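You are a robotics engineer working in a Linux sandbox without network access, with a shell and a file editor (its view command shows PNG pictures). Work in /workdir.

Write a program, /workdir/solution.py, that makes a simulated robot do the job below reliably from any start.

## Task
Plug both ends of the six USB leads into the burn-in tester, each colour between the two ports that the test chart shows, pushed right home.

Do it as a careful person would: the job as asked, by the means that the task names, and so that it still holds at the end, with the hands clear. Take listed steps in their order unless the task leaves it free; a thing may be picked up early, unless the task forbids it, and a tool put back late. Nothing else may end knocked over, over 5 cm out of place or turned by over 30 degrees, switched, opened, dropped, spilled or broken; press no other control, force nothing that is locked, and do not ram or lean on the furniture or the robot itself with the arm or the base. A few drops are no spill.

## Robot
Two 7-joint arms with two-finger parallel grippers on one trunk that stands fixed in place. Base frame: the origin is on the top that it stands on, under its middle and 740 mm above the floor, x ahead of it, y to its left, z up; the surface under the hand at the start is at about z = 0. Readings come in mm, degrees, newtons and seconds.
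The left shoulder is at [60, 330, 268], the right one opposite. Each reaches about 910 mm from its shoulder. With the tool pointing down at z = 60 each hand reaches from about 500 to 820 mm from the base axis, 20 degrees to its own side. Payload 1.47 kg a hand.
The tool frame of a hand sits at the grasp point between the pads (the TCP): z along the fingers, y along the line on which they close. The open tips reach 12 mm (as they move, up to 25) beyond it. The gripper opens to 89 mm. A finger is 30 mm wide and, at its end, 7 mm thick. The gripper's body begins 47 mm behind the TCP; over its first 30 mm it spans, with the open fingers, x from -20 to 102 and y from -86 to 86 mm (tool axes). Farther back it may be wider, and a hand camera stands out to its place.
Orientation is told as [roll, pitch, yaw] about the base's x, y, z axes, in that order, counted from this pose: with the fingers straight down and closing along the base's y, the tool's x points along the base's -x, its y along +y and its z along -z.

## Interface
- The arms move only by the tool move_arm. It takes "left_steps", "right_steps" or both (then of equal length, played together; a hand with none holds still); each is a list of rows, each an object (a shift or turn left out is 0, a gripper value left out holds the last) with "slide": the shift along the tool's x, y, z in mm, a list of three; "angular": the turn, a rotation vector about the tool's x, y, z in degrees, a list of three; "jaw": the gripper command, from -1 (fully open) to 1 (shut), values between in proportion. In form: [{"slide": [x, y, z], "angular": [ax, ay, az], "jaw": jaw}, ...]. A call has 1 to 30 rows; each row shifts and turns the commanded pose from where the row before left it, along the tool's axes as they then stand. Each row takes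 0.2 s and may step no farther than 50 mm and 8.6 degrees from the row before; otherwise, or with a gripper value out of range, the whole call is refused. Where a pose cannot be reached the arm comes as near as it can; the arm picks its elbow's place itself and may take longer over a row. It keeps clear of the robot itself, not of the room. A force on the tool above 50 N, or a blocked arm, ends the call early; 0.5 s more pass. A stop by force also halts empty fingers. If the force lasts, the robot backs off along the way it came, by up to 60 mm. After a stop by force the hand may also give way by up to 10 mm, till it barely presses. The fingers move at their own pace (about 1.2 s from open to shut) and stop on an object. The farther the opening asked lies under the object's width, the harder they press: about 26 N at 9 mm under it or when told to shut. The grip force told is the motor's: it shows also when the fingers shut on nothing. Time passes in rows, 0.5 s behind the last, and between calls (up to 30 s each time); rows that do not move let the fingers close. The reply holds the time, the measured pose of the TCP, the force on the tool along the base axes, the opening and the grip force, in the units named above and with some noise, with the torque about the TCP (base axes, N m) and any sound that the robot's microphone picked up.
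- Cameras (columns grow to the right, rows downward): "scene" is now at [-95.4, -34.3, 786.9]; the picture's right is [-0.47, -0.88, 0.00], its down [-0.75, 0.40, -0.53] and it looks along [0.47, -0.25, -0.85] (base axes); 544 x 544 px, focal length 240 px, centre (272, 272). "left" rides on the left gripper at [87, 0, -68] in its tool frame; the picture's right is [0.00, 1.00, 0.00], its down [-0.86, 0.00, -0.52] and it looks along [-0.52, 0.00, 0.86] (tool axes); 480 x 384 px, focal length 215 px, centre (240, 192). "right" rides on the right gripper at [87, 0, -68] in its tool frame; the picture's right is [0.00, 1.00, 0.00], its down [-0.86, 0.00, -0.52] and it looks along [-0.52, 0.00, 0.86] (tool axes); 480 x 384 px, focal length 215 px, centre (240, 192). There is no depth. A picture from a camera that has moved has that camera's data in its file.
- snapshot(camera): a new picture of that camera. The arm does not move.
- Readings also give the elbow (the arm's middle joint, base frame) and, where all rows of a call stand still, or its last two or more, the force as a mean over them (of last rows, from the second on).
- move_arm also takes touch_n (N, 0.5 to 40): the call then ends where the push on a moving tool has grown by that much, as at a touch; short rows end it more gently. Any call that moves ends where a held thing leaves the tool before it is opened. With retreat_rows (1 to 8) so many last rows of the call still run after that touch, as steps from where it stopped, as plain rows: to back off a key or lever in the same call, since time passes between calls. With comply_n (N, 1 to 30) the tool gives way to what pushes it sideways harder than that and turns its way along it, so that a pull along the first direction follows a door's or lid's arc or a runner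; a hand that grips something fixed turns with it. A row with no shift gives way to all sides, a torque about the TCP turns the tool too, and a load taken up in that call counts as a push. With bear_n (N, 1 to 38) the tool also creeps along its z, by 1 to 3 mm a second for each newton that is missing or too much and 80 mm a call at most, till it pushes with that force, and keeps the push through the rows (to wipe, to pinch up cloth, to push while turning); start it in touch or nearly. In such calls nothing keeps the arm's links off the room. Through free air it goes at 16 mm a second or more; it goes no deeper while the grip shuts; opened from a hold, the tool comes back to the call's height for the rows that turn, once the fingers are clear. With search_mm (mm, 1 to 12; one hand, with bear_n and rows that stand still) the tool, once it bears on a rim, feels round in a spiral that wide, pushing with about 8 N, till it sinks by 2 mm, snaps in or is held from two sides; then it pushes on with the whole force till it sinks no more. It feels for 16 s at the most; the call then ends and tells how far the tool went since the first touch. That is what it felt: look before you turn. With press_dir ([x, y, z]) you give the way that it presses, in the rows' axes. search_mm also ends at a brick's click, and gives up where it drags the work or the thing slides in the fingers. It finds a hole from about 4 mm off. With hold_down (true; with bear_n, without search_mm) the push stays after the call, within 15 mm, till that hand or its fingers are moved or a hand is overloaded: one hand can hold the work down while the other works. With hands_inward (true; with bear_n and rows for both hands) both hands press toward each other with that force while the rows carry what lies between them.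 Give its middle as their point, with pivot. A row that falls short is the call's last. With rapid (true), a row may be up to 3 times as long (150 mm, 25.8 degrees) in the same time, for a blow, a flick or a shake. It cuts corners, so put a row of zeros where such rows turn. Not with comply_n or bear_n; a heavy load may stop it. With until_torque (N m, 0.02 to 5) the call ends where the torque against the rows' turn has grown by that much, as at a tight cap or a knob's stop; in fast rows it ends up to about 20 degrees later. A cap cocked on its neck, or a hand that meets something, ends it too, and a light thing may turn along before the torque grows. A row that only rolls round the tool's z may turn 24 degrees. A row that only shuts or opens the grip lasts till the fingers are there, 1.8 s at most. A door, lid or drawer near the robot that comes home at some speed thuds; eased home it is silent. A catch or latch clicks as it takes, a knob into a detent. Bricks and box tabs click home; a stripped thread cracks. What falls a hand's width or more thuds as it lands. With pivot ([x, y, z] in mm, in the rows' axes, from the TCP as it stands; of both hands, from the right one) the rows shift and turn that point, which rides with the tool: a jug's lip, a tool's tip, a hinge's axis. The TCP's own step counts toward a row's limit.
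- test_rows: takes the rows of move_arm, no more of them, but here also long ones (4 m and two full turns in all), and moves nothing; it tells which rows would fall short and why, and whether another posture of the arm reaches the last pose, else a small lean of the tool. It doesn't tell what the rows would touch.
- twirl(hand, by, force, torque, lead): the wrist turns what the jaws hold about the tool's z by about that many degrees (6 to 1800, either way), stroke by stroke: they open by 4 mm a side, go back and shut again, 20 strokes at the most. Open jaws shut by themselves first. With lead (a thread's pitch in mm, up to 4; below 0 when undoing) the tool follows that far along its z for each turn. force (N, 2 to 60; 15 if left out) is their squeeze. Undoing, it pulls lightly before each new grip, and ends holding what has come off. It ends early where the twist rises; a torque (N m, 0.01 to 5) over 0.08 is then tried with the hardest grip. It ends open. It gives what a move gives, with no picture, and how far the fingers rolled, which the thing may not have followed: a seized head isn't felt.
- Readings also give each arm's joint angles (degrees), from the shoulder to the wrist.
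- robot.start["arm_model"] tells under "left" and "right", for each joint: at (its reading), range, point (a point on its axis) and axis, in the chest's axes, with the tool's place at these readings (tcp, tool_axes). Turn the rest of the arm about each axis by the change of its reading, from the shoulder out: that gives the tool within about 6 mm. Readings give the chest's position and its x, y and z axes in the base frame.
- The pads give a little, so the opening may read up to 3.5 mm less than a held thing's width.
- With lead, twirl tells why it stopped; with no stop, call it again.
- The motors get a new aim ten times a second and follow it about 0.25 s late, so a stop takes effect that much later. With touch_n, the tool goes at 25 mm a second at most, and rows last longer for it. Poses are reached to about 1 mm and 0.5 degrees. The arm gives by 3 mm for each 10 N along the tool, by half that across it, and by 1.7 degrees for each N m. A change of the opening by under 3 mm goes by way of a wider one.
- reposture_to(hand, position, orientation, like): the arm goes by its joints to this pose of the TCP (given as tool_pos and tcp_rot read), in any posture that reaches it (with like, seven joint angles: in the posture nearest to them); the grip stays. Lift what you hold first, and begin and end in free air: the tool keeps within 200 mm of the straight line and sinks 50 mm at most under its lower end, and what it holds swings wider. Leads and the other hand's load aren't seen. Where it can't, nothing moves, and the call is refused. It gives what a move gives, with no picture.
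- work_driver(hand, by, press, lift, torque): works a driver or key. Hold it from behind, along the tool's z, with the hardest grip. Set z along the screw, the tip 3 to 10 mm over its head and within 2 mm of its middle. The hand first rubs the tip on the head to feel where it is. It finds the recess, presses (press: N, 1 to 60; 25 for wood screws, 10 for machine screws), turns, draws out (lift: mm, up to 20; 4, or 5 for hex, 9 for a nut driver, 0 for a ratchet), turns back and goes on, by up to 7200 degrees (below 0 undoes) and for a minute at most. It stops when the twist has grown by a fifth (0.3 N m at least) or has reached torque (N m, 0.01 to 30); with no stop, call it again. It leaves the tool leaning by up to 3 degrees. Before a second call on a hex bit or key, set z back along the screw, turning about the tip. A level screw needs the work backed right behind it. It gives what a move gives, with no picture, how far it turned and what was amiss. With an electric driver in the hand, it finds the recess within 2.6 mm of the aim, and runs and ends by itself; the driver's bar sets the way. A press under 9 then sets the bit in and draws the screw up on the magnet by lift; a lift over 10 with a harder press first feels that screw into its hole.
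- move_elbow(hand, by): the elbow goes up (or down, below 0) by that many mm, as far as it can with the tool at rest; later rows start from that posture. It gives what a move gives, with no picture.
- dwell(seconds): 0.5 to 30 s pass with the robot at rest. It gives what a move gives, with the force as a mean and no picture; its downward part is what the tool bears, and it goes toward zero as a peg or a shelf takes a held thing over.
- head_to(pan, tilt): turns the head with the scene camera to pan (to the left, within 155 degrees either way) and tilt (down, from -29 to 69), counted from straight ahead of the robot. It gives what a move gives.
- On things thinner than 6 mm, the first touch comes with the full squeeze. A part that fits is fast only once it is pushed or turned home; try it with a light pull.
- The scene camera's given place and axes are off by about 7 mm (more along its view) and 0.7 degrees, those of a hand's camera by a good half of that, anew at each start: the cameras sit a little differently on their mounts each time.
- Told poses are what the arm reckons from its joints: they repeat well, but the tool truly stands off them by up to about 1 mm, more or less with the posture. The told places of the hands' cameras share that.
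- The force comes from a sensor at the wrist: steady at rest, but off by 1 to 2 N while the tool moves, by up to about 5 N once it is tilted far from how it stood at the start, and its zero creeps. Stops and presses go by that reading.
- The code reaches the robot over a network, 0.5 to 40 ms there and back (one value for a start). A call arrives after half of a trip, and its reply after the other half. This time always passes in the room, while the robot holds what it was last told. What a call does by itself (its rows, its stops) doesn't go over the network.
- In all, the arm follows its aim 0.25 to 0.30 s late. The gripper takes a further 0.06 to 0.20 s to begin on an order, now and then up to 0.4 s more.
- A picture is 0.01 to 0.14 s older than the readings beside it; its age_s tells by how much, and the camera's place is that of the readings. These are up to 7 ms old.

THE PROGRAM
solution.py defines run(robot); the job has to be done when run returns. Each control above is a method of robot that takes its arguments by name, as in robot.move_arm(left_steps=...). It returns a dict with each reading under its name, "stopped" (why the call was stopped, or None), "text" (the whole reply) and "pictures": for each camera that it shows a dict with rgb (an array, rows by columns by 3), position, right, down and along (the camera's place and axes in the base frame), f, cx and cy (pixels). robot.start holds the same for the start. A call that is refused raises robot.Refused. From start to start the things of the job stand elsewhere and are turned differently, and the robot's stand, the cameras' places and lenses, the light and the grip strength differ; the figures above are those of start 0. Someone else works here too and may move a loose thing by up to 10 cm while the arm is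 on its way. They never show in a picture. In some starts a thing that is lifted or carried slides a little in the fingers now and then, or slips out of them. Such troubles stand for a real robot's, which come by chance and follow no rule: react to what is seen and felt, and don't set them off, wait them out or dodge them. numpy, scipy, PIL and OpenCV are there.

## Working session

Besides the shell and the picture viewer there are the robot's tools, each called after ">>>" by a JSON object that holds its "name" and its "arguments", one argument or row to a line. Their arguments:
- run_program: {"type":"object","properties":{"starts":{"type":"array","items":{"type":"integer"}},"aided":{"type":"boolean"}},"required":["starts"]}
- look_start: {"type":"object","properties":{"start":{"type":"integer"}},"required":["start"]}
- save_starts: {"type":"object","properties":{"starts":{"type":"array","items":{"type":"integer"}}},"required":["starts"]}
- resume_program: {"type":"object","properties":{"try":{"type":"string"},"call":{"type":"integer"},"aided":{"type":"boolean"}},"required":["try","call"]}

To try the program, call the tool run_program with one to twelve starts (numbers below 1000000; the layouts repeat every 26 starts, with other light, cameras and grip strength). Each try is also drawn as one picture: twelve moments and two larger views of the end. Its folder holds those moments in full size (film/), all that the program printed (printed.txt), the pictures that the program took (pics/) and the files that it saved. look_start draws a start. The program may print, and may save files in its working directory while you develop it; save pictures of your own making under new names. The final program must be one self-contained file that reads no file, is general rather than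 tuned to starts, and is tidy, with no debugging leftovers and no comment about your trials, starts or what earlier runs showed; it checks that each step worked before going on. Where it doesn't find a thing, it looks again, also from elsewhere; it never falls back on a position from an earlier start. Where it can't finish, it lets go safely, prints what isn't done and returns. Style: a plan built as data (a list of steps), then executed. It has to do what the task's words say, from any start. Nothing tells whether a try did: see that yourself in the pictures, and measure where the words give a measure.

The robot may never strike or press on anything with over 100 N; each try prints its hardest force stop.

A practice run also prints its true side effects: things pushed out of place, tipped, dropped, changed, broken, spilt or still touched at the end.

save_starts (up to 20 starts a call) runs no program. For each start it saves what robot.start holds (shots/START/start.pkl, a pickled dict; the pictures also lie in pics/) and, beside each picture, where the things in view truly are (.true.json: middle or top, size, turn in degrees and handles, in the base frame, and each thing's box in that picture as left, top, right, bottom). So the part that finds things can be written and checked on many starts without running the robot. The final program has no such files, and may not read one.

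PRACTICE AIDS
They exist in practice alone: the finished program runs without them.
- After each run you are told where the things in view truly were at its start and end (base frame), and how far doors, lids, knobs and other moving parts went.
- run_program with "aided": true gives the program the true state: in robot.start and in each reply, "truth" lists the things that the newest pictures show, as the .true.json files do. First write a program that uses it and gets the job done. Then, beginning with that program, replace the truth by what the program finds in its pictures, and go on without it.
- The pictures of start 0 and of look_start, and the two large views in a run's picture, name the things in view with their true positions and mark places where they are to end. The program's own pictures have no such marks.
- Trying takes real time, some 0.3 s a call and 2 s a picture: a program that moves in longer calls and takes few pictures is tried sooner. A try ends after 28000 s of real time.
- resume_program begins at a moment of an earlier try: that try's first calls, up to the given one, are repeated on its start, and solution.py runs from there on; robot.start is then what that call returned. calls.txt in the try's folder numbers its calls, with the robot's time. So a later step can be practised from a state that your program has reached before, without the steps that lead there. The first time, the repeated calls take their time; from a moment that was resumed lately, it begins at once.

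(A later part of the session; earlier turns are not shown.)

```bash
cd /workdir && cat src/p1_base.py src/p2_kin.py src/p3_arm.py
```

```text
"""Plugs the six USB leads into the burn-in tester as the test chart shows.

The right arm does the work. Lengths are in mm, in the base frame unless said otherwise.
"""
from copy import copy
from dataclasses import dataclass, field, replace
from itertools import product

import cv2
import numpy as np
from scipy import ndimage, sparse
from scipy.optimize import least_squares, linear_sum_assignment
from scipy.sparse.csgraph import dijkstra
from scipy.spatial.distance import cdist
from scipy.spatial.transform import Rotation

cv2.setNumThreads(1)

X, Y, Z = np.eye(3)
COLOURS = ("red", "yellow", "green", "blue", "white", "black")


@dataclass(frozen=True)
class Kind:
    """One of a lead's two plugs, and the row of ports that takes it."""
    name: str
    body: tuple    # length, width, thickness of the moulding
    shell: tuple   # the same of the metal end
    row: float     # the row's place across the tester
    labels: str


WIDE = Kind("wide", (23.0, 16.0, 8.4), (12.0, 12.0, 4.5), 24.0, "123456")
SLIM = Kind("slim", (22.0, 12.3, 7.0), (7.0, 8.3, 2.6), -24.0, "ABCDEF")
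CABLE_LENGTH = 240.0
CABLE_RADIUS = 2.0
TESTER_SIZE = np.array([240.0, 120.0, 50.0])
PORT_COLUMNS = np.arange(6) * 38.0 - 95.0
CHART_SIZE = (420.0, 305.0)
CHART_LEAN = 30.0
MAT_SIZE = np.array([340.0, 570.0])
FINGER_REACH = 25.7        # of the nearly shut fingers, beyond the TCP
FINGER_HALF_WIDTH = 15.0
CAMERA_PLACE = np.array([86.3, 0.0, -66.4])    # in the tool frame
CAMERA_AXES = np.array([[0.0, -0.857, -0.515], [1.0, 0.0, 0.0], [0.0, -0.515, 0.857]])


class Trouble(Exception):
    """A step did not work out; the text says why."""


class NoWay(Trouble):
    """The arm has no room for a move, and has not begun it."""


class FellShort(Trouble):
    """The arm came only near to a pose, without touching anything."""


class Caught(Trouble):
    """A lead does not come along."""


class Unplugged(Trouble):
    """A plug is not in the port into which it was pushed."""

    def __init__(self, work):
        super().__init__(f"a {work.colour} plug is not in its port")
        self.work = work


# ---------------------------------------------------------------- geometry

def unit(v):
    v = np.asarray(v, float)
    return v / np.maximum(np.linalg.norm(v, axis=-1, keepdims=True), 1e-9)


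def norm(v):
    return np.linalg.norm(v, axis=-1)


def turn(axis, degrees):
    return Rotation.from_rotvec(np.asarray(axis) * np.radians(degrees)).as_matrix()


def rotvec(matrix):
    return Rotation.from_matrix(matrix).as_rotvec()


def heading(v):
    return float(np.degrees(np.arctan2(v[1], v[0])))


def toward(degrees):
    return np.array([np.cos(np.radians(degrees)), np.sin(np.radians(degrees)), 0.0])


def wrap(degrees):
    return (degrees + 180.0) % 360.0 - 180.0


def box_distance(points, low, high):
    """Signed distance from points to an axis-aligned box."""
    d = np.maximum(np.asarray(low) - points, points - np.asarray(high))
    return norm(np.maximum(d, 0)) + np.minimum(d.max(-1), 0)


class Pose:
    """A frame: its origin p and its axes, the columns of R."""

    def __init__(self, p=(0, 0, 0), R=np.eye(3)):
        self.p, self.R = np.array(p, float), np.array(R, float)

    def __matmul__(self, other):
        return Pose(self.out(other.p), self.R @ other.R)

    def out(self, points):
        return np.asarray(points, float) @ self.R.T + self.p

    def into(self, points):
        return (np.asarray(points, float) - self.p) @ self.R

    def inverse(self):
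        return Pose(-self.p @ self.R, self.R.T)

    def shifted(self, by):
        return Pose(self.p + by, self.R)

    def nudged(self, six):
        """Shifted (mm) and turned (degrees) along its own axes."""
        return self @ Pose(six[:3], Rotation.from_rotvec(np.radians(six[3:])).as_matrix())

    def gap(self, other):
        """Distance (mm) and angle (degrees) to another pose."""
        return float(norm(other.p - self.p)), float(np.degrees(norm(rotvec(self.R.T @ other.R))))

    def part_way(self, other, part):
        return Pose(self.p + part * (other.p - self.p), self.R @ Rotation.from_rotvec(part * rotvec(self.R.T @ other.R)).as_matrix())

    def steps_to(self, other, mm, degrees):
        """Evenly spaced poses on the straight way to another pose, ending with it."""
        far, angle = self.gap(other)
        count = max(1, int(np.ceil(max(far / mm, angle / degrees))))
        return [self.part_way(other, k / count) for k in range(1, count)] + [other]


def subdivide(start, waypoints, mm, degrees):
    poses = [start]
    for pose in waypoints:
        poses += poses[-1].steps_to(pose, mm, degrees)
    return poses[1:]


def hand_axes(facing, lean=0.0):
    """Tool axes with the camera's side, and the tips by `lean` degrees, toward the heading `facing`."""
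    return turn(Z, facing) @ turn(Y, -lean) @ np.diag([1.0, -1.0, -1.0])


def sight(target, distance, facing, slant, aside=0.0):
    """A tool pose whose camera sees a target clear of the fingers, slanting from the vertical toward `facing`."""
    axes = hand_axes(facing, slant + 15)
    return Pose(target - distance * hand_axes(facing, slant)[:, 2] + axes @ (aside * Y - CAMERA_PLACE), axes)


class View:
    """A picture with the pose of its camera (x right, y down, z along the sight)."""

    def __init__(self, picture, shift=np.zeros(3), mount=np.zeros(6)):
        self.rgb = np.asarray(picture["rgb"], np.float32)
        self.f, self.centre = picture["f"], np.array([picture["cx"], picture["cy"]]) - 0.5
        axes = np.column_stack([picture["right"], picture["down"], picture["along"]])
        self.told = Pose(picture["position"] + shift, Rotation.from_matrix(axes).as_matrix())
        self.pose = self.told.nudged(mount)
        self.free = np.ones(self.rgb.shape[:2], np.float32)    # 0 where the hand hides the scene

    def project(self, points):
        local = self.pose.into(points)
        return self.centre + self.f * local[..., :2] / np.maximum(local[..., 2:], 1.0)

    def ray(self, pixels):
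        flat = (np.asarray(pixels, float) - self.centre) / self.f
        return unit(np.concatenate([flat, np.ones_like(flat[..., :1])], -1) @ self.pose.R.T)

    def at_height(self, pixels, z):
        ray = self.ray(pixels)
        return self.pose.p + ray * (z - self.pose.p[2]) / np.minimum(ray[..., 2:], -1e-3)

    def sample(self, points, image=None):
        """The picture's (or a like-sized image's) values at a 2-D array of points."""
        pixels = np.clip(self.project(points), -99, 9999).astype(np.float32)
        return cv2.remap(self.rgb if image is None else image, pixels, None, cv2.INTER_LINEAR)

    def shows(self, points):
        return self.sample(points, self.free) > 0.99


def grid(xs, ys, z=0.0):
    """Points laid out as an image: columns along xs, rows along ys."""
    x, y = np.meshgrid(xs, ys)
    return np.dstack([x, y, np.full_like(x, z, dtype=float)])


# ---------------------------------------------------------------- the arm's shape and the room

# Balls that cover the arm: link, the joint they are measured from, offset with all joints at zero, radius.
ARM_BALLS = (
    (1, 1, (0, -10, 0), 52), (1, 1, (0, 35, 0), 52), (2, 1, (0, 85, 0), 52), (2, 1, (0, 85, 70), 48),
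    (2, 1, (0, 55, 140), 52), (2, 1, (0, 0, 180), 52), (3, 1, (15, 0, 240), 50), (3, 3, (0, 15, 0), 50),
    (3, 3, (0, -35, 0), 50), (4, 3, (0, -88, 0), 48), (4, 3, (-35, -88, 60), 45), (4, 3, (-70, -70, 120), 52),
    (4, 3, (-77, -10, 140), 52), (5, 3, (-77, 0, 200), 46), (5, 5, (0, -35, -75), 50), (5, 5, (0, -55, 0), 42),
    (6, 5, (0, 0, 0), 44), (6, 5, (-76, 0, -20), 44), (6, 5, (-76, 0, 40), 42), (6, 5, (-76, 0, 90), 42))
SHOULDER_BALLS, WRIST_BALLS = slice(0, 7), slice(14, None)
FINGER_BALLS, FINGER_BALL_RADIUS = 12, 8


def hand_balls(opening):
    """Rows of centre (tool frame), radius and wanted margin of balls that cover the hand; the fingers come last."""
    half = opening / 2
    balls = [(0, 0, -112, 40, 4), (60, 0, -100, 12, 4)]
    for s in (-1, 1):
        balls += [(0, s * 20, -68, 23, 4), (0, s * (38 + 0.7 * half), -57, 19, 4), (0, s * (36 + 0.7 * half), -82, 20, 4),
                  (87, s * 8, -62, 17, 5), (87, s * 8, -76, 17, 5), (6, s * (half + 13), -32, 13, 2), (-6, s * (half + 13), -32, 13, 2)]
    for s in (-1, 1):
        for t in (-1, 1):
            balls += [(t * 12, s * (half + 3.5), 22.5, 4, 1), (t * 9, s * (half + 7), 4, 8, 1), (t * 9, s * (half + 7), -13, 8, 1)]
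    return np.array(balls, float)


# Space left to the workplace on the left, from the mat's middle: near and far x, least y, height.
NEIGHBOURS = ((-48, 162, 311, 30), (-36, 160, 318, 58), (40, 160, 318, 88), (-140, 400, 328, 30), (-140, 400, 400, 85))


@dataclass
class Room:
    """What the arm has to keep clear of, as far as it has been seen."""
    mat: np.ndarray          # middle of the work mat
    floor: float = 0.0       # nothing goes lower
    chart: Pose = None       # x along its foot, y up its face
    tester: Pose = None      # middle of its top, x along the rows, y toward the numbers
    plugged: list = field(default_factory=list)    # places of the filled ports on the tester
    other_arm: tuple = None  # centres and radii of its balls, while it is near
    shy: bool = False        # in passing, the hand also keeps clear of the leads

    @property
    def wall_y(self):
        return self.mat[1] - 347

    def distance(self, points):
        """From points to the nearest thing that stands on the bench or beside it."""
        x, y, _ = np.moveaxis(points, -1, 0)
        found = [y - self.wall_y, min(self.mat[1] + 500, 270) - y]
        found += [box_distance(points - self.mat, (near, right, -50), (far, 900, top)) for near, far, right, top in NEIGHBOURS]
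        if self.chart is not None:
            local = self.chart.into(points)
            found.append(box_distance(local, (-CHART_SIZE[0] / 2, -99, -130), (CHART_SIZE[0] / 2, CHART_SIZE[1] + 5, 0)))
            found.append(box_distance(local, (-900, -99, -130), (self.chart.p[1] - self.mat[1] - 357, CHART_SIZE[1] + 5, 15)))
            found.append(self.chart.p[0] + 215 - x)
        if self.tester is not None:
            local = self.tester.into(points)
            found.append(box_distance(local, TESTER_SIZE * (-0.5, -0.5, -2), TESTER_SIZE * (0.5, 0.5, 0)))
            found += [box_distance(local, (u - 8, v - 4, -9), (u + 8, v + 4, 27)) for u, v in self.plugged]
            if self.shy and self.plugged:
                columns = [u for u, _ in self.plugged]
                found.append(box_distance(local, (min(columns) - 25, -50, -9), (max(columns) + 25, 50, 135)))
        return np.minimum.reduce(found)

    def takes_hand(self, pose, opening):
        """Whether the hand by itself has room at a pose."""
        balls = hand_balls(opening)
        return (self.distance(pose.out(balls[:, :3])) >= balls[:, 3] + balls[:, 4]).all()


class Kinematics:
    """An arm's model. Postures are rows of seven angles in radians."""

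    def __init__(self, start, side):
        model, chest = start["arm_model"][side], np.array(start["chest position"])
        self.limits = np.radians(model["range"]).T
        self._set(np.array(model["point"]) + chest, unit(model["axis"]), np.array(model["tcp"]) + chest,
                  Rotation.from_matrix(np.array(model["tool_axes"]).T).as_matrix())
        p, R, points, axes, _ = self.forward(-np.radians([model["at"]]))
        self._set(points[0], axes[0], p[0], R[0])
        self.base, self.mirror = self.points[0] * (1, 1, 0), np.array([1, 1 if side == "right" else -1, 1])
        self.random = np.random.default_rng(0)

    def _set(self, points, axes, tcp, tool_axes):
        self.points, self.axes, self.tcp, self.tool_axes = points, axes, tcp, tool_axes
        self.skews = [np.cross(np.eye(3), a) for a in axes]

    def forward(self, q):
        """The tool's place and axes, the joints' points and axes, and each link's motion."""
        R, t = np.tile(np.eye(3), (len(q), 1, 1)), np.zeros((len(q), 3))
        sin, versin = np.sin(q)[..., None, None], 1 - np.cos(q)[..., None, None]
        points, axes, links = [], [], []
        for i, K in enumerate(self.skews):
            points.append(R @ self.points[i] + t)
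            axes.append(R @ self.axes[i])
            R = R @ (np.eye(3) + sin[:, i] * K + versin[:, i] * (K @ K))
            t = points[-1] - R @ self.points[i]
            links.append((R, t))
        return R @ self.tcp + t, R @ self.tool_axes, np.stack(points, 1), np.stack(axes, 1), links

    def pose(self, q):
        p, R = self.forward(q[None])[:2]
        return Pose(p[0], R[0])

    def solve(self, q, pose, rounds):
        """Moves postures to a pose by the least joint motion, as the arm does; also gives how far each stays off."""
        for k in range(rounds + 1):
            p, R, points, axes, _ = self.forward(q)
            error = np.hstack([(pose.p - p) / 300, rotvec(pose.R @ R.transpose(0, 2, 1))])
            if k == rounds:
                return q, norm(error) * 300
            Jt = np.concatenate([np.cross(axes, p[:, None] - points) / 300, axes], 2)
            step = (Jt @ np.linalg.solve(Jt.transpose(0, 2, 1) @ Jt + 2e-4 * np.eye(6), error[..., None]))[..., 0]
            q = np.clip(q + step / np.maximum(1, norm(step) / 0.7)[:, None], *self.limits)

    def solve_from(self, shapes, pose):
        """Like `solve`, from rough postures whose first and last joints are yet to be turned toward the pose."""
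        q = shapes.copy()
        start, goal = (self.forward(q)[0] - self.base).T, (pose.p - self.base).T
        q[:, 0] = (np.arctan2(goal[1], goal[0]) - np.arctan2(start[1], start[0])) * self.mirror[1]
        _, R, _, axes, _ = self.forward(q)
        q[:, 6] = (rotvec(pose.R @ R.transpose(0, 2, 1)) * axes[:, 6]).sum(1)
        return self.solve(q, pose, 14)

    def postures(self, pose, near, count):
        """Different postures that reach a pose, elbow up."""
        seeds = self.random.uniform(np.radians([-100, -60, -100, 60, -170, -70, -170]),
                                    np.radians([100, 60, 100, 170, 170, 120, 170]), (count, 7))
        seeds[0] = near
        seeds[1:8] = near + self.random.normal(0, 0.4, (7, 7))
        q, miss = self.solve(np.clip(seeds, *self.limits), pose, 22)
        q = q[(miss < 0.5) & (np.abs(q[:, :3]) < np.radians([115, 85, 115])).all(1) & (self.slack(q) > 4)]
        return q[np.unique(np.round(q / 0.12), axis=0, return_index=True)[1]]

    def reaches(self, poses, room, opening, count=16):
        """For each of many poses, a quick estimate of the most room that a posture has there."""
        best = np.full(len(poses), -99.0)
        index = np.repeat([i for i, pose in enumerate(poses) if room.takes_hand(pose, opening)], count).astype(int)
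        if len(index):
            targets = Pose([poses[i].p for i in index], [poses[i].R for i in index])
            q = np.radians([(0, 10, bend, 140, roll, 30 if abs(roll) < 90 else -30, 0) for bend in (-45, -10, 10, 45) for roll in (-140, -30, 30, 140)])
< truncated lines 345-521 >
...      here = self.pose
                self.aim = min([self.aim] + subdivide(self.aim, part, 0.25, 0.25), key=lambda pose: np.hypot(*pose.gap(here)))
                return True
            self.aim = part[-1]
            far, angle = self.aim.gap(self.pose)
            if stopped or far > 6 + 0.4 * norm(self.force) or angle > 5:
                self.aim = self.pose
                raise Trouble(f"the arm was stopped ({stopped})") if stopped else FellShort("the arm fell short of its way")
        return False

    def shift(self, by, **options):
        return self.move(self.aim.shifted(by), **options)

    def press(self, direction, newtons, rows=6, **options):
        """Bears in a direction with a force; the commanded pose is then unknown until `relax`."""
        return self.note(self.robot.move_arm(right_steps=[{}] * rows, bear_n=newtons,
                                              press_dir=(direction @ self.pose.R).tolist(), **options))

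    def relax(self, unloaded):
        """Gives way till the force is about what it was in free air."""
        for _ in range(5):
            push = self.force - unloaded
            if norm(push) < 3.5:
                break
            self.note(self.robot.move_arm(right_steps=[{"slide": (push * (0.12, 0.12, 0.27) @ self.pose.R).tolist()}, {}]))
        self.aim = self.pose

    def grip(self, opening):
        if opening != self.asked_opening:
            self.note(self.robot.move_arm(right_steps=[jaw_row(opening)]))
        self.asked_opening = opening
        return self.opening

    def rest(self, seconds=0.5):
        self.note(self.robot.dwell(seconds=seconds))

    def grade(self, *legs):
        return self.model.follow(self.posture[None], self.aim, legs, self.opening)[1][0]

    def ways_out(self, pose, height):
        """Ways from a pose up into the open, well away from the robot and the wall."""
        base, high = self.model.base, raised(pose, height)
        out = np.maximum(pose.p, (150, self.room.wall_y + 200, 0)) * (1, 1, 0) - base
        for reach in ((310, 480), (380, 400)):
            end = Pose(base + unit(out) * np.clip(norm(out), *reach) + high.p[2] * Z, pose.R)
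            yield from ([high, end], [pose.part_way(high, 0.5), end], [end])

    def rise(self, height):
        """Goes up into the open, as near to a height as its posture allows."""
        for part in (1, 0.75, 0.5, 0):
            ways = list(self.ways_out(self.aim, self.aim.p[2] + part * (height - self.aim.p[2])))
            grades = np.minimum([self.grade((way, self.room)) for way in ways], 10)
            if grades.max() >= min(0, self.grade(([self.aim], self.room)) - 1):
                return self.move(*ways[np.argmax(grades)], mm=48)

    def keep_clear(self, balls):
        """Steps aside from where the other arm is going to be."""
        swept, best = replace(self.room, other_arm=balls, shy=True), (-np.inf, self.aim)
        for shift in sorted(product((0, 60, 120), (0, -60, 60, -120), (0, 60, -60)), key=norm):
            q, grade = self.model.follow(self.posture[None], self.aim, [([self.aim.shifted(shift)], self.room)], self.opening)
            margin = min(grade[0], self.model.clearance(q, swept, self.opening)[0])
            best = max(best, (margin, self.aim.shifted(shift)), key=lambda pair: pair[0])
            if margin > 3:
                break
        self.move(best[1])

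    def turn_joints(self, q):
        """Goes by the joints to a posture not far off. Tells whether the robot took the order."""
        pose = self.model.pose(q)
        try:
            stopped = self.note(self.robot.reposture_to(hand="right", **pose_arguments(pose), like=np.degrees(q).tolist()))
        except self.robot.Refused as e:
            NOTE('refused', str(e)[:60], np.degrees(self.posture).round(), np.degrees(q).round(), self.pose.p.round(), pose.p.round())
            return False
        self.aim = self.pose if stopped else pose
        if stopped:
            raise Trouble(f"the arm was stopped ({stopped})")
        return True

    def take_posture(self, goal):
        """Goes to a posture by the joints, round the things of the room. With a load, the robot takes only short strides."""
        route, stuck = [], False
        for _ in range(50):
            route = route or self.model.route(self.posture, goal, replace(self.room, shy=True), self.opening, stuck)
            if route is None:
                break
            far = np.abs(route[0] - self.posture)
            for count in sorted({1 + int(far[:6].max() / 0.8), *(1 + int(far.max() / stride) for stride in (0.8, 0.5, 0.3, 0.15))}):
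                q = self.posture + (route[0] - self.posture) / count
                stuck = not self.turn_joints(q)
                if not stuck:
                    break
            if not stuck and count == len(route) == 1:
                return
            route = [] if stuck or np.abs(q - self.posture).max() > 0.3 else route[count == 1:]
        raise NoWay("no free way for the arm")

    def plan_entry(self, pose, legs, height):
        """The grade, the posture in the open and the way from there that suit a pose and the legs after it best."""
        model, shy, best = self.model, replace(self.room, shy=True), (-np.inf, -1.0, None, None)
        if not all(room.takes_hand(p, self.opening) for poses, room in [([pose], shy), *legs] for p in poses):
            return best[1:]
        q = model.postures(pose, self.posture, 400)
        grade = model.follow(q, pose, [([pose], shy), *legs], self.opening)[1]
        q, grade = q[grade >= 0], grade[grade >= 0]
        for way in self.ways_out(pose, height) if len(q) else ():
            outside, onward = model.follow(q, pose, [(way, shy)], self.opening)
            whole = np.minimum.reduce([grade, onward, model.clearance(outside, shy, self.opening)])
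            merit = np.minimum(whole, 16) - 100 * (whole < 0) - 0.8 * norm(outside - self.posture) - model.swivel(q) / 40
            i = np.argmax(merit)
            if merit[i] > best[0]:
                best = merit[i], whole[i], outside[i], way[::-1] + [pose]
            if best[1] >= min(10, grade.max() - 1):
                break
        return best[1:]

    def go(self, pose, *legs, height=FREE_HEIGHT, least=0):
        """Goes to a pose in free air, in a posture from which it can go on along the legs with at least some grade."""
        shy, plan = replace(self.room, shy=True), None
        ways = [[pose], [raised(self.aim, height), raised(pose, height), pose]]
        if not shy.takes_hand(pose, self.opening):
            raise NoWay("no room for the hand")
        for attempt in range(4):
            grades = [self.grade((way, shy), *legs) for way in ways]
            way = ways[np.argmax(np.minimum(grades, 10))]
            if max(grades) < 10:
                plan = plan or self.plan_entry(pose, legs, height)
            if max(grades) >= (10 if plan is None else max(least, plan[0] - 4) if attempt == 0 else 0):
                return self.move(*way, mm=48, settle=2)
            if plan[0] < least:
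                break
            self.rise(height)
            self.take_posture(plan[1])
            ways = [[pose], plan[2]]
        raise NoWay("the arm cannot get there")

    def enter(self, approaches):
        """Goes to the beginning of the first approach that it has room for, and gives that one's detail."""
        for way in approaches:
            try:
                self.go(way.pose, *way.legs, height=way.height, least=2)
                self.entry = way.pose
                return way.detail
            except NoWay:
                continue
        raise NoWay("the arm has no room for it")

    def back_out(self):
        """Opens the fingers and draws them off whatever they are at."""
        self.grip(max(self.opening, OPEN + 3))
        self.aim = self.pose
        self.move(self.entry if self.aim.gap(self.entry)[0] < 90 else (self.aim @ Pose(-30 * Z)).shifted(30 * Z), mm=15)

    def could_enter(self, approaches, room, opening=OPEN, least=6):
        trial = copy(self)
        trial.room, trial.reply = room, dict(self.reply, right_width=opening)
        return any(trial.plan_entry(way.pose, way.legs, way.height)[0] >= least for way in approaches)

    def look(self):
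        view = View(self.robot.snapshot(camera="right")["pictures"]["right"], self.camera_shift, self.mount)
        half = self.opening / 2
        for s in (-1, 1):
            for near, far, low, high, x in ((-1.5, 9, 5, 28, 17), (-1.5, 16, -25, 12, 17), (-1.5, 22, -45, -17, 21), (10, 75, -55, -26, 18)):
                corners = [(a, s * (half + b), c) for a in (-x, x) for b in (near, far) for c in (low, high)]
                cv2.fillConvexPoly(view.free, cv2.convexHull(view.project(self.pose.out(corners)).astype(np.int32)), 0)
        view.free[335:] = 0
        return view


class LeftHand:
    """The left hand, which holds a lead by the front of its slim plug. Its poses are told as those of that plug."""

    GRIP = Pose((FINGER_HALF_WIDTH - 4.5, 9 - FINGER_REACH, 0), np.column_stack([X, -Z, Y]))    # in the plug's frame
    HEIGHT = 440.0
    PARKED = 15.0    # the arm's heading when it is out of the way

    def __init__(self, arm):
        self.arm, self.robot, self.model = arm, arm.robot, Kinematics(arm.robot.start, "left")
        self.aim = self.pose

    @property
    def pose(self):
        return read_pose(self.arm.reply, "left") @ self.GRIP.inverse()

    @property
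    def opening(self):
        return self.arm.reply["left_width"]

    @property
    def force(self):
        return np.array(self.arm.reply["left_wrist_force"])

    @property
    def holds(self):
        return abs(self.opening - SLIM.body[2]) < 2

    def station(self, place, height=HEIGHT, dip=0.0, reach=(560, 850)):
        """The pose over a place, or as near as suits the arm, with the arm pointing straight at it."""
        out = (place - self.model.base) * (1, 1, 0)
        return Pose(self.model.base + unit(out) * np.clip(norm(out), *reach) + height * Z, turn(Z, heading(out) - 90) @ turn(Y, dip))

    def drawn_in(self, bearing):
        return self.station(self.model.base + toward(bearing), 510, reach=(440, 440))

    def bearing(self, pose):
        return heading(pose.p - self.model.base)

    def posture(self, pose):
        tool = pose @ self.GRIP
        return self.model.solve_from(np.radians([[0, 10, 0, 125, 0, -50 - 100 * tool.R[2, 2], 0]]), tool)[0][0]

    def shape(self, first, *onward):
        """Balls that cover the arm on its way through some poses."""
        postures = [self.posture(first)[None]]
        for pose in subdivide(first, onward, 60, 20):
            postures.append(self.model.solve(postures[-1], pose @ self.GRIP, 4)[0])
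        centres, radii = self.model.balls(np.concatenate(postures), 12.0)
        radii[:len(ARM_BALLS)] += 10
        kept = np.unique(np.round(centres / radii[:, None] * 2).reshape(-1, 3), axis=0, return_index=True)[1]
        return centres.reshape(-1, 3)[kept], np.tile(radii, len(postures))[kept]

    def _note(self, reply, aim):
        stopped, self.aim = self.arm.note(reply), aim
        if stopped or aim.gap(self.pose)[0] > 10 + norm(self.force):
            self.aim = self.pose
            raise Trouble(f"the left arm fell short of its way ({stopped or 'out of reach'})")

    def rows(self, poses):
        return rows_along(self.aim @ self.GRIP, [pose @ self.GRIP for pose in poses])

    def move(self, *waypoints, mm=35.0):
        poses = subdivide(self.aim, waypoints, mm, 7) + [waypoints[-1]]
        for i in range(0, len(poses), 30):
            self._note(self.robot.move_arm(left_steps=self.rows(poses[i:i + 30])), poses[i:i + 30][-1])

    def move_with_right(self, pose, waypoints, mm=18.0):
        """Goes to a pose while the right hand goes through its waypoints."""
        arm = self.arm
        right = subdivide(arm.aim, waypoints, mm, 7)
        left = [self.aim.part_way(pose, (k + 1) / len(right)) for k in range(len(right))]
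        for i in range(0, len(right), 30):
            reply = self.robot.move_arm(left_steps=self.rows(left[i:i + 30]), right_steps=rows_along(arm.aim, right[i:i + 30]))
            arm.aim = read_pose(reply, "right") if reply["stopped"] else right[i:i + 30][-1]
            self._note(reply, left[i:i + 30][-1])

    def grip(self, opening):
        self._note(self.robot.move_arm(left_steps=[jaw_row(opening)]), self.aim)
        return self.opening

    def swing(self, pose):
        """Goes to a pose by the joints, which also sets the elbow upright."""
        self._note(self.robot.reposture_to(hand="left", **pose_arguments(pose @ self.GRIP), like=np.degrees(self.posture(pose)).tolist()), pose)

    def arc(self, *postures):
        """The poses that the hand passes when the joints turn evenly from each posture to the next."""
        line = np.concatenate([np.linspace(a, b, 5)[1:] for a, b in zip(postures, postures[1:])])
        return [self.model.pose(q) @ self.GRIP.inverse() for q in line]

    def get_ready(self):
        self.grip(24)
        self.move(Pose((420, 120, 440), self.aim.R), mm=44)
        self.move(*self.arc(np.radians(self.arm.reply["left_joint angles"]), self.posture(self.drawn_in(self.PARKED))), mm=44)
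        self.swing(self.drawn_in(self.PARKED))

    def way_in(self, pose):
        """The poses by which it comes to a station, and leaves it."""
        return [self.drawn_in(self.bearing(pose) + 25), self.drawn_in(self.bearing(pose)), pose @ Pose((9, -40, 0)), pose]

    def way_down(self, pose):
        """The poses by which it comes down to the bench, and leaves it."""
        drawn_in = self.drawn_in(self.bearing(pose))
        upright = Pose(drawn_in.p - 130 * Z, pose.R)
        first, last = self.posture(drawn_in), self.posture(upright)
        return [drawn_in, *self.arc(first, np.r_[last[:6], first[6]], last), raised(pose, 255), raised(pose, 85), pose]

    def come(self, pose):
        _, drawn_in, before, _ = self.way_in(pose)
        self.arm.room.other_arm = self.shape(pose)
        self.swing(drawn_in)
        self.move(before, mm=44)
        self.move(pose @ Pose(8 * X), pose @ Pose(8 * X), pose, mm=15)

    def come_down(self, pose):
        drawn_in, *way, _ = self.way_down(pose)
        self.grip(0)
        self.swing(drawn_in)
        self.move(*way, mm=40)
        self.move(pose, mm=10)

    def park(self):
        """Lets go and gets out of the way."""
        parked = self.drawn_in(self.PARKED)
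        if self.aim.R[2, 1] < -0.3:
            self.move(*self.way_down(self.aim)[::-1], mm=40)
        self.grip(24)
        if self.aim.gap(self.drawn_in(self.bearing(self.aim)))[0] > 20:
            _, drawn_in, before, _ = self.way_in(self.aim)
            self.move(self.aim @ Pose(6 * X), before, before, drawn_in, mm=44)
        if self.aim.gap(parked)[0] > 20:
            self.swing(parked)
        self.arm.room.other_arm = None
```

```bash
cd /workdir && sed -n 135,239p src/p2_kin.py; sed -n 1,85p src/p3_arm.py
```

```text
    def reaches(self, poses, room, opening, count=16):
        """For each of many poses, a quick estimate of the most room that a posture has there."""
        best = np.full(len(poses), -99.0)
        index = np.repeat([i for i, pose in enumerate(poses) if room.takes_hand(pose, opening)], count).astype(int)
        if len(index):
            targets = Pose([poses[i].p for i in index], [poses[i].R for i in index])
            q = np.radians([(0, 10, bend, 140, roll, 30 if abs(roll) < 90 else -30, 0) for bend in (-45, -10, 10, 45) for roll in (-140, -30, 30, 140)])
            q, miss = self.solve_from(np.tile(q, (len(index) // count, 1)), targets)
            np.maximum.at(best, index, np.where(miss < 0.5, np.minimum(self.clearance(q, room, opening), self.slack(q) - 6), -99))
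        return best

    def balls(self, q, opening):
        """The centres, for each posture, and the radii of the balls that cover arm and hand."""
        p, R, _, _, links = self.forward(q)
        hand = hand_balls(opening)
        arm = [links[link - 1][0] @ (self.points[joint] + self.mirror * offset) + links[link - 1][1] for link, joint, offset, _ in ARM_BALLS]
        centres = np.concatenate([np.stack(arm, 1), hand[:, :3] @ R.transpose(0, 2, 1) + p[:, None]], 1)
        return centres, np.r_[[ball[3] for ball in ARM_BALLS], hand[:, 3]]

    def clearance(self, q, room, opening):
        """How much room each posture has left beyond the wanted margins (below 0: too little)."""
        centres, radii = self.balls(q, opening)
        padded = radii + np.r_[[0] * 4, [14] * (len(ARM_BALLS) - 7), [6] * 3, hand_balls(opening)[:, 4]]
        outer, outer_radii = centres[:, WRIST_BALLS], radii[WRIST_BALLS]
        column = np.dstack([outer[..., :2] - self.base[:2], np.maximum(outer[..., 2] - self.points[0][2], 0)])
        among = norm(outer[:, :, None] - centres[:, None, SHOULDER_BALLS]) - radii[SHOULDER_BALLS]
        above = centres[..., 2] - room.floor - padded
        found = [room.distance(centres) - padded,
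                 above - 25 if room.shy else above[:, :-FINGER_BALLS],
                 norm(column) - outer_radii - 64,
                 among.min(2) - outer_radii - 32,
                 box_distance(centres, (-110, -25, 0), (-25, 25, 900)) - padded - 10,
                 box_distance(centres, (-60, -45, 0), (45, 45, 130)) - padded - 5]
        if room.other_arm is not None:
            between = cdist(centres.reshape(-1, 3), room.other_arm[0]).reshape(*centres.shape[:2], -1) - room.other_arm[1] - padded[:, None]
            between[:, :4] -= 14
            between[:, -FINGER_BALLS:] += 20 * (room.other_arm[1] <= FINGER_BALL_RADIUS)
            found.append(between.min(2) - (8 if room.shy else 0))
        return np.minimum.reduce([d.min(1) for d in found])

    def swivel(self, q):
        """How far the elbow stands out to the side."""
        points = self.forward(q)[2] - self.base
        return np.abs((points[:, 3] * unit(np.cross(points[:, 5], Z))).sum(1))

    def slack(self, q):
        """Degrees to the nearest joint limit."""
        return np.degrees(np.minimum(q - self.limits[0], self.limits[1] - q).min(-1))

    def follow(self, q, start, legs, opening):
        """Plays a way from each of some postures. Gives the last postures and a grade: below 0 it fails.

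        A leg of the way is a list of poses and the room as it will be by then.
        """
        q, grade = q.copy(), np.full(len(q), 30.0)
        for waypoints, room in legs:
            alive = np.flatnonzero(grade >= 0)
            if not len(alive):
                break
            trail, marks = [q[alive]], [grade[alive]]
            for start in subdivide(start, waypoints, 30, 8):
                reached, miss = self.solve(trail[-1], start, 2)
                marks += [30 - 15 * miss, 38 - np.degrees(np.abs(reached - trail[-1]).max(1)), self.slack(reached) - 4]
                trail.append(reached)
            clear = self.clearance(np.concatenate(trail[1:]), room, opening).reshape(-1, len(alive)).min(0)
            q[alive], grade[alive] = trail[-1], np.minimum.reduce([*marks, np.minimum(3 * clear, 8 + clear)])
        return q, grade

    def route(self, start, goal, room, opening, detour=False):
        """Postures that lead from one posture to another through free air, the tool staying high; or None."""
        ends = np.array([start, goal])
        places, axes = self.forward(ends)[:2]
        margins, flattest = self.clearance(ends, room, opening) - 1, max(-0.2, axes[:, 2, 2].max() + 0.1)
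        lowest, highest = places[:, 2].min() - 40, max(545, places[:, 2].max() + 5)

        def free(a, b):
            line = np.linspace(a, b, 2 + int(np.abs(b - a).max() / 0.06))
            p, R = self.forward(line)[:2]
            wanted = np.minimum(25, (margins + 40 * cdist(line, ends, "chebyshev")).min(1))
            return (not (detour and a is start and b is goal) and lowest < p[:, 2].min() and p[:, 2].max() < highest
                    and R[:, 2, 2].max() < flattest and (self.clearance(line, room, opening) >= wanted).all())

        if free(start, goal):
            return [goal]
        trees = [[[start]], [[goal]]]
        for k in range(500):
            grown, other = trees[k % 2], trees[1 - k % 2]
            aim = start + self.random.random() * (goal - start) + self.random.normal(0, 0.25 + k / 400, 7)
            aim = np.clip(aim, self.limits[0] + 0.1, self.limits[1] - 0.1)
            branch = min(grown, key=lambda path: norm(path[-1] - aim))
            aim = branch[-1] + (aim - branch[-1]) * min(1, self.random.uniform(0.3, 2) / norm(aim - branch[-1]))
            if not free(branch[-1], aim):
                continue
            grown.append(branch + [aim])
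            facing = min(other, key=lambda path: norm(path[-1] - aim))
            if free(aim, facing[-1]):
                path = grown[-1] + facing[::-1]
                path, short = path[::-1] if k % 2 else path, []
                while len(path) > 1:
                    path = path[next(i for i in range(len(path) - 1, 0, -1) if i == 1 or free(path[0], path[i])):]
                    short.append(path[0])
                return short
        return None


# ---------------------------------------------------------------- moving the arm

TOOL_AT_ZERO = np.diag([-1.0, 1.0, -1.0])
OPEN = 22.0            # the fingers' opening on the way to a plug
FREE_HEIGHT = 280.0    # of the TCP, clear of all that is on the bench


def read_pose(reply, side):
    return Pose(reply[side + "_tool_pos"], Rotation.from_euler("xyz", reply[side + "_tcp_rot"], degrees=True).as_matrix() @ TOOL_AT_ZERO)


def pose_arguments(pose):
    return {"position": pose.p.tolist(), "orientation": Rotation.from_matrix(pose.R @ TOOL_AT_ZERO).as_euler("xyz", degrees=True).tolist()}


def rows_along(start, poses):
    return [{"slide": a.into(b.p).tolist(), "angular": np.degrees(rotvec(a.R.T @ b.R)).tolist()}
            for a, b in zip([start] + poses, poses)]


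def raised(pose, height):
    return pose.shifted(max(0.0, height - pose.p[2]) * Z)


def jaw_row(opening):
    return {"jaw": float(np.clip(1 - opening / 44.5, -1, 1))}


@dataclass
class Approach:
    """One way for the right arm to go about a piece of work."""
    pose: Pose       # where it begins, in free air
    legs: list       # the way on from there
    detail: object   # what the work needs to know of this choice
    height: float = FREE_HEIGHT    # at which the hand travels there


class Arm:
    """The right arm with its gripper and camera."""

    def __init__(self, robot, room):
        self.robot, self.room, self.reply = robot, room, robot.start
        self.model = Kinematics(robot.start, "right")
        self.aim = self.pose    # the commanded pose
        self.entry = self.pose  # where the last approach began
        self.camera_shift = self.pose.out(CAMERA_PLACE) - robot.start["pictures"]["right"]["position"]
        self.mount = np.zeros(6)    # how the camera sits off its told pose
        self.asked_opening, self.heard = None, ""

    @property
    def pose(self):
        return read_pose(self.reply, "right")

    @property
    def posture(self):
        return np.radians(self.reply["right_joint angles"])

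    @property
    def opening(self):
        return self.reply["right_width"]

    @property
    def force(self):
        return np.array(self.reply.get("right_mean force", self.reply["right_wrist_force"]))

    def note(self, reply):
        self.reply = reply
        self.heard += str(reply.get("heard") or "")
        return reply["stopped"]

    def move(self, *waypoints, mm=35.0, degrees=8.0, touch=None, settle=0):
        """Goes straight through the waypoints at so many mm and degrees a row. Tells whether a touch ended it."""
        poses = subdivide(self.aim, waypoints, mm, degrees) + [waypoints[-1]] * settle
        options = {} if touch is None else {"touch_n": touch}
        for i in range(0, len(poses), 30):
            part = poses[i:i + 30]
            stopped = self.note(self.robot.move_arm(right_steps=rows_along(self.aim, part), **options))
            if stopped and "as much as was asked" in stopped:
                here = self.pose
                self.aim = min([self.aim] + subdivide(self.aim, part, 0.25, 0.25), key=lambda pose: np.hypot(*pose.gap(here)))
                return True
            self.aim = part[-1]
            far, angle = self.aim.gap(self.pose)
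            if stopped or far > 6 + 0.4 * norm(self.force) or angle > 5:
                self.aim = self.pose
```

```bash
cd /workdir && cat src/p8c_plugging.py
```

```text
# ---------------------------------------------------------------- plugging a lead in
# A lying plug cannot be gripped so that it could be pushed down into a port. So the left hand holds the lead up by
# its slim plug, and the right hand takes first the hanging wide plug and then the slim one from behind.

LOW_CORNER = np.array([-FINGER_HALF_WIDTH, 0.0, FINGER_REACH])    # of the fingers, in the tool frame
CARRY_HEIGHT = 480.0    # of the TCP, with a hanging lead clear of the plugged ones


def rear_grip(angle, free):
    """The tool in a plug's frame, holding it from behind at an angle and leaving so much of the body's front free."""
    axes = hand_axes(0, 90 - angle)
    back = free + 2 * FINGER_HALF_WIDTH * np.sin(np.radians(angle))
    return Pose((-back, 0, np.interp(angle, (0, 20), (-13, -7))) - axes @ LOW_CORNER, axes)


def port_pose(tester, kind, column):
    """The pose of a plug that sits home in a port, its z toward the tester's nearer side."""
    outward = np.sign(kind.row) * Y
    return tester @ Pose((PORT_COLUMNS[column], kind.row, 1.0), np.column_stack([-Z, np.cross(outward, -Z), outward]))


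def squared(held, edgewise):
    """A plug's pose in the tool frame once the fingers have shut on it. They set right only a slight roll."""
    along = unit(held.R[:, 0] * (1, 0, 1))
    across = np.sign(held.R[1, 1]) * Y
    square = Pose(held.p * (1, 0, 1), np.column_stack([along, across, np.cross(along, across)]))
    roll = 90 if edgewise else np.degrees(np.arcsin(square.R[:, 2] @ held.R[:, 1]))
    return square @ Pose(R=turn(X, roll * (abs(roll) > 20)))


def way_to_port(port, grip, out):
    return [port.shifted(110 * Z + out * port.R[:, 2]) @ grip, port.shifted(35 * Z + out / 2 * port.R[:, 2]) @ grip]


def way_from_port(port, tool):
    clear = tool.shifted(-25 * tool.R[:, 2] + 10 * port.R[:, 2] + 10 * Z)
    return [clear, clear.shifted(150 * Z + 50 * port.R[:, 2] * (port.R[0, 2] > 0))]


def with_cable(balls, foot, length, radius):
    """An arm's balls, and more for a cable that runs straight up from a point."""
    centres = foot + np.outer(np.arange(0, length, radius), Z)
    return np.r_[centres, balls[0]], np.r_[np.full(len(centres), radius), balls[1]]


class Plugging:
    """The work on one lead."""

    def __init__(self, bench, colour):
        self.bench, self.arm, self.left, self.room, self.colour = bench, bench.arm, bench.left, bench.room, colour
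        self.gripped = None    # the kind of plug that the right hand has shut on
        self.held = None       # that plug's pose in the tool frame
        self.span = None       # the fingers' opening on it
        self.handover = None   # how the left hand got the lead
        self.seated = set()    # the kinds of plug that are home
        self.wanted_gap = -2   # between the lead and the tester
        self.setbacks = 0

    @property
    def in_right_hand(self):
        return self.gripped is not None and abs(self.arm.opening - self.span) < 2

    def port(self, kind, room=None):
        return port_pose((room or self.room).tester, kind, self.bench.columns[self.colour, kind])

    def port_place(self, kind):
        return PORT_COLUMNS[self.bench.columns[self.colour, kind]], kind.row

    def note_unplugged(self, *kinds):
        if len(self.seated) == 2:
            self.bench.loose.append(self.colour)
        for kind in kinds:
            self.seated.remove(kind)
            self.room.plugged.remove(self.port_place(kind))

    def note_setback(self, trouble):
        self.setbacks += 1
        self.bench.stirred = set(self.bench.loose)
        if isinstance(trouble, Caught):
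            self.wanted_gap = 10.0

    # ------------------------------------------------------------ the ways of the two hands

    def high_station(self, room):
        """Where the left hand holds the slim plug while the wide one hangs free, and the room then."""
        station = self.left.station(self.port(WIDE, room).out(-10 * Z), 435, 55, (630, 850))
        return station, replace(room, other_arm=with_cable(self.left.shape(station), self.hanging(station).p - 10 * Z, 160, 9))

    def low_station(self, room):
        """Where the left hand holds the slim plug while the wide one is in its port, and the room then."""
        port = self.port(WIDE, room)
        station = self.left.station(port.out(-50 * Z), 245, 55, (480, 900))
        return station, replace(room, other_arm=with_cable(self.left.shape(station), port.p, 230, 25))

    @staticmethod
    def hanging(station):
        """Where the wide plug is to be expected under the left hand."""
        behind = heading(-station.R[:, 0])
        return Pose(station.p + turn(Z, behind) @ (54, 6, -211), turn(Z, behind + 15) @ turn(Y, 90))

    def pick_ways(self, plug, room):
        others = self.bench.other_discs(self.colour)
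        for opening, grip in product((OPEN, 18.0), upright_grips(plug)):
            if finger_room(grip, opening, others) > 0 and (opening == OPEN or finger_room(grip, OPEN, others) <= 0):
                outward = np.clip(340 - norm((grip.p - self.arm.model.base)[:2]), 0, 100)
                lift = [grip.shifted(60 * Z), grip.shifted(220 * Z + outward * X)]
                yield Approach(lift[0], [([grip, *lift], room)], (grip, opening, lift))

    def give_ways(self):
        places = (self.port(WIDE).p, self.room.tester.p, *(np.array([x, self.bench.mat[1] + y, 0]) for x in (380, 300) for y in (0, 100)))
        for place, dip, twist in product(places, (30, 10), (0, 180)):
            station = self.left.station(place, 440, dip)
            grip = station @ Pose(R=turn(X, twist)) @ self.held.inverse()
            if grip.R[:, 2] @ station.R @ (0, 1, 1) < 0.1:
                away = [grip.shifted(-40 * grip.R[:, 2] - back * station.R[:, 0] * (1, 1, 0)) for back in (0, 90)]
                room = replace(self.room, other_arm=self.left.shape(*self.left.way_in(station)))
                yield Approach(away[0], [([grip, *away], room)], (station, grip, away), CARRY_HEIGHT)

    def wide_way(self, room, plug, angle, asides):
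        """The approach for taking the hanging plug to its port, after looks from so far to its sides."""
        high, low, port, grip = self.high_station(room)[0], self.low_station(room)[0], self.port(WIDE, room), rear_grip(angle, 2.5)
        looks = [plug @ Pose((0, y, 35)) @ grip for y in (*asides, 0)]
        down = [*way_to_port(port, grip, 40), port @ grip, *way_from_port(port, port @ grip)]
        return Approach(looks[0], [([*looks, plug @ grip], replace(room, other_arm=self.left.shape(high))),
                                   (down, replace(room, other_arm=self.left.shape(low)))], (plug, grip, looks), 200)

    def looking_ways(self, room):
        for angle, aside in product((30, 24), (65, 45)):
            yield self.wide_way(room, self.hanging(self.high_station(room)[0]), angle, (aside, -aside))

    def taking_ways(self, plug):
        for twist, angle in product((0, 180, 8, -8, 172, -172), (30, 24, 38)):
            yield self.wide_way(self.room, plug @ Pose(R=turn(X, twist)), angle, ())

    def back_ways(self, room):
        station, port = self.low_station(room)[0], self.port(SLIM, room)
        for angle, camera_inward in ((15, 1), (5, 1), (-5, 1), (-15, 1), (5, 0), (-5, 0), (-15, 0), (-25, 1), (-25, 0)):
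            grip = Pose(R=turn(X, 180 * (angle < 0))) @ rear_grip(abs(angle), 7.5) @ Pose(R=turn(Z, 180 * (camera_inward != (angle < 0))))
            down = [*way_to_port(port, grip, 18), port @ grip, *way_from_port(port, port @ grip)]
            yield Approach((station @ grip).shifted(30 * station.R[:, 2] + 40 * Z),
                           [([station @ grip], replace(room, other_arm=self.left.shape(*self.left.way_in(station)))),
                            (down, replace(room, other_arm=None))], grip, 370)

    def unplug_ways(self, kind):
        port, room = self.port(kind), replace(self.room, plugged=[place for place in self.room.plugged if place != self.port_place(kind)])
        for angle in (30, 20, 10, 0):
            grip = port @ rear_grip(angle, 4)
            way = [*way_from_port(port, grip)[::-1], grip]
            yield Approach(way[0], [([*way, grip.shifted(250 * Z)], room)], way)

    def laying_ways(self):
        """The approaches for laying the lead out on a free lane of the mat, with the slim plug toward the robot."""
        trail, others = (1 if self.gripped is SLIM else -1) * X, self.bench.other_discs(self.colour)[:, :3]
        lanes = self.bench.mat + grid(np.arange(-100, 101, 10), np.arange(-230, 231, 20)) * (trail + Y)
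        tools = [Pose(R=hand_axes(facing, lean)) for lean in (0, -20) for facing in (0, 180)]
        for lane in sorted(lanes, key=lambda lane: -min(self.room.distance(lane).min() - 30, cdist(lane, others).min(), 50))[:8]:
            for tool in tools:
                plug = tool @ self.held
                if plug.R[:, 0] @ trail < 0.3:
                    lowest = min(lowest_point(self.gripped, plug.p, plug.R), tool.out([LOW_CORNER, LOW_CORNER * (-1, 1, 1)])[:, 2].min())
                    way = [tool.shifted(lane[0] + along * trail + (up - lowest) * Z) for along, up in ((170, 310), (170, 220), (60, 140), (0, 4))]
                    yield Approach(way[0], [([*way, way[-1].shifted(90 * Z)], self.room)], way, CARRY_HEIGHT)

    def ports_in_reach(self, room):
        return (self.arm.could_enter(self.back_ways(room), self.low_station(room)[1])
                and self.arm.could_enter(self.looking_ways(room), self.high_station(room)[1]))

    def tester_places(self):
        """Poses of the tester that leave the lead uncovered and stand on no plug, the best first."""
        bench, tester, found = self.bench, self.room.tester, []
        lead, bare = bench.leads[self.colour], replace(self.room, tester=None)
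        ends = Lead(np.concatenate([other.path[[0, -1]] for other in bench.leads.values()]), None)
        rim = grid(np.linspace(-120, 120, 9), (-60, 60), -25).reshape(-1, 3)
        for along, ahead in product(range(-240, 241, 15), range(-45, 106, 15)):
            place = tester.shifted(along * tester.R[:, 0] + ahead * X)
            clear = min(bare.distance(place.out(rim)).min(), norm(place.out(rim) - self.arm.model.base).min() - 70)
            plugs, *passed = (ends.gap_to(tester.part_way(place, part)) for part in (1, 0.75, 0.5, 0.25))
            if clear > 20 and plugs > 28 and min(passed) > min(ends.gap_to(tester), 12) - 3 and lead.gap_to(place) > self.wanted_gap + 15:
                covered = sum(other.gap_to(place) < 10 for other in bench.leads.values())
                found.append((np.hypot(along, 1.5 * ahead) + 2 * max(45 - lead.gap_to(place), 0) + 50 * covered + 2 * max(45 - plugs, 0), place))
        return [place for _, place in sorted(found, key=lambda pair: pair[0])]

    def tester_goal(self):
        places = self.tester_places()
        for least in (6, 2.5):
            failed = [self.room.tester]
            for place in places:
                if all(place.gap(other)[0] > 20 for other in failed):
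                    if self.arm.could_enter(slide_ways(self.bench, place), self.room, 0, least) and self.ports_in_reach(replace(self.room, tester=place)):
                        return place
                    failed.append(place)
        raise NoWay("there is no place for the tester")

    # ------------------------------------------------------------ the steps

    def make_way(self):
        """Moves the tester if it stands on the lead, or where the arm cannot serve the lead's ports."""
        for _ in range(4):
            if self.bench.lead(self.colour).gap_to(self.room.tester) > self.wanted_gap and self.ports_in_reach(self.room):
                return
            move_tester(self.bench, self.tester_goal())
        raise Trouble("the tester is still in the way")

    def bring_within_reach(self):
        failed = []
        for _ in range(6):
            lead = self.bench.lead(self.colour)
            if self.arm.could_enter(self.pick_ways(lead.plug(SLIM), self.room), self.room):
                return
            failed.append(lead.path[0])
            drag(self.bench, self.colour, failed)
        raise Trouble("the slim plug stays out of reach")

    def shut_on(self, kind, plug, any_roll=False):
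        opening, (_, width, thickness) = self.arm.grip(0), kind.body
        if not (thickness - 0.8 if any_roll else width - 2) < opening < width + 2.5:
            raise Trouble(f"the fingers missed the {kind.name} plug")
        self.gripped, self.span, self.held = kind, opening, squared(self.arm.pose.inverse() @ plug, opening < thickness + 2)

    def check_hold(self):
        if not self.in_right_hand:
            raise Trouble(f"the {self.gripped.name} plug slipped out")

    def release(self, opening):
        self.arm.grip(opening)
        self.gripped = None

    def pick_up(self):
        bench, arm, lead = self.bench, self.arm, self.bench.lead(self.colour)
        arm.grip(OPEN)
        plug = bench.locate_slim(self.colour)
        grip, opening, lift = arm.enter(self.pick_ways(plug, self.room))
        arm.grip(opening)
        set_down_fingers(arm, grip)
        self.shut_on(SLIM, plug, any_roll=True)
        if arm.move(*lift, mm=10, touch=6):
            arm.move(grip.shifted(3 * Z), mm=15)
            self.release(OPEN)
            raise Caught("the lead is caught")
        del bench.leads[self.colour]
        bench.stirred |= {colour for colour, other in bench.leads.items() if cdist(lead.path, other.path).min() < 25}

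    def give_to_left(self):
        arm, left = self.arm, self.left
        arm.rise(CARRY_HEIGHT)
        station, grip, away = self.handover = arm.enter(self.give_ways())
        arm.move(grip, settle=1)
        self.check_hold()
        left.come(station)
        left.grip(0)
        if not left.holds:
            raise Trouble("the left hand missed the slim plug")
        self.release(28)
        arm.move(*away)

    def take_wide(self):
        bench, arm, left = self.bench, self.arm, self.left
        station, room = self.high_station(self.room)
        arm.keep_clear(left.shape(left.aim, station))
        left.move(station)
        self.room.other_arm = room.other_arm
        views = []
        for pose in arm.enter(self.looking_ways(self.room))[2]:
            arm.move(pose, settle=2)
            views.append(arm.look())
        plug, merit = bench.locate_hanging(self.colour, views, self.hanging(station))
        NOTE(self.colour, 'hang', round(merit, 2), ERR(self.colour, WIDE, plug), self.hanging(station).into(plug.p).round(), round(self.hanging(station).gap(plug)[1]))
        if merit < 0.22:
            raise Trouble("the hanging plug is not to be seen")
        plumb = Pose(plug.out(-11.5 * X), turn(Z, heading(plug.R[:, 2])) @ turn(Y, 90)) @ Pose(11.5 * X)
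        bench.track_tester(views[-1], 8)
        plug, grip, _ = arm.enter(self.taking_ways(plumb.part_way(plug, 0.5)))
        NOTE(self.colour, 'take', round(wrap(heading(plug.R[:, 2]) - heading(plumb.R[:, 2]))), round(np.degrees(np.arcsin(grip.R[0, 0]))))
        arm.move(plug @ grip, mm=10, settle=2)
        self.shut_on(WIDE, plug)

    def bring_wide_down(self):
        station = self.low_station(self.room)[0]
        self.left.move_with_right(station, way_to_port(self.port(WIDE), self.held.inverse(), 40))
        self.room.other_arm = self.left.shape(station)

    def take_slim(self):
        arm, left = self.arm, self.left
        station, room = self.low_station(self.room)
        left.move(station)
        self.room.other_arm = room.other_arm
        arm.grip(OPEN)
        grip = arm.enter(self.back_ways(self.room))
        arm.move(station @ grip, mm=10, settle=2)
        self.shut_on(SLIM, station)
        left.park()
        arm.move(*way_to_port(self.port(SLIM), self.held.inverse(), 18), mm=15, degrees=6)

    def push_home(self, kind):
        arm, length = self.arm, kind.shell[0]

        def above(height, aside=0.0):
            return self.port(kind) @ Pose((-height, 0, aside)) @ self.held.inverse()

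        def depth():
            return length - self.room.tester.into((arm.pose @ self.held).p)[2]

        for aside in (0, 0) if self.left.holds else (0, 0, 5, -5):
            arm.move(above(length + 4, aside), mm=12, settle=3)
            if self.bench.track_tester(arm.look(), 1.5):
                arm.move(above(length + 4, aside), mm=12, settle=3)
            self.check_hold()
            unloaded, arm.heard = arm.force, ""
            NOTE(self.colour, 'held', ERR(self.colour, kind, arm.pose @ self.held))
            arm.move(above(length - 6, aside), mm=2, touch=4)
            first = depth()
            entered = depth() > 2.5 or arm.press(-Z, 12, rows=3, search_mm=5)
            if entered and "snap" not in arm.heard:
                arm.press(-Z, 22)
            if "snap" in arm.heard:
                arm.press(-Z, 18, rows=3)
            NOTE(self.colour, kind.name, '%.1f %.1f' % (first, depth()), [arm.heard], self.port(kind).into((arm.pose @ self.held).p)[1:])
            arm.relax(unloaded)
            if "snap" in arm.heard:
                break
            arm.shift(max(depth() + 4, 2) * Z, mm=5)
        else:
            raise Trouble(f"the {kind.name} plug does not go in")
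        self.seated.add(kind)
        self.room.plugged.append(self.port_place(kind))
        if len(self.seated) == 2:
            self.bench.loose.remove(self.colour)
        self.release(kind.body[1] + 9)
        arm.aim = arm.pose
        arm.move(*way_from_port(self.port(kind), arm.aim), mm=20, settle=2)
        arm.aim = arm.pose

    # ------------------------------------------------------------ the steps after a mishap

    def back_out(self):
        self.gripped = None
        self.arm.back_out()

    def take_back(self):
        """Undoes the handover."""
        arm, left, (station, grip, away) = self.arm, self.left, self.handover
        arm.keep_clear(left.shape(left.aim, station))
        left.move(station)
        self.room.other_arm = left.shape(station)
        arm.go(away[1], ([away[0], grip], replace(self.room, other_arm=left.shape(*left.way_in(station)))), height=370)
        arm.move(away[0], grip, mm=15, settle=2)
        self.shut_on(SLIM, station, any_roll=True)

    def unplug(self, kind):
        arm = self.arm
        arm.grip(kind.body[1] + 9)
        if arm.move(*arm.enter(self.unplug_ways(kind)), mm=10, touch=6):
            raise Trouble("the hand met something on its way to the plug")
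        self.shut_on(kind, self.port(kind))
        arm.shift(22 * Z, mm=2)
        self.note_unplugged(kind)
        if arm.shift(230 * Z, mm=10, touch=7):
            self.release(OPEN)
            raise Trouble("the lead is caught among the others")

    def lay_down(self):
        arm = self.arm
        arm.rise(CARRY_HEIGHT)
        *way, last = arm.enter(self.laying_ways())
        arm.move(*way, last.shifted(25 * Z), mm=15)
        arm.move(last, mm=5, touch=4)
        self.release(OPEN + 6)
        arm.shift(90 * Z, mm=20)
```

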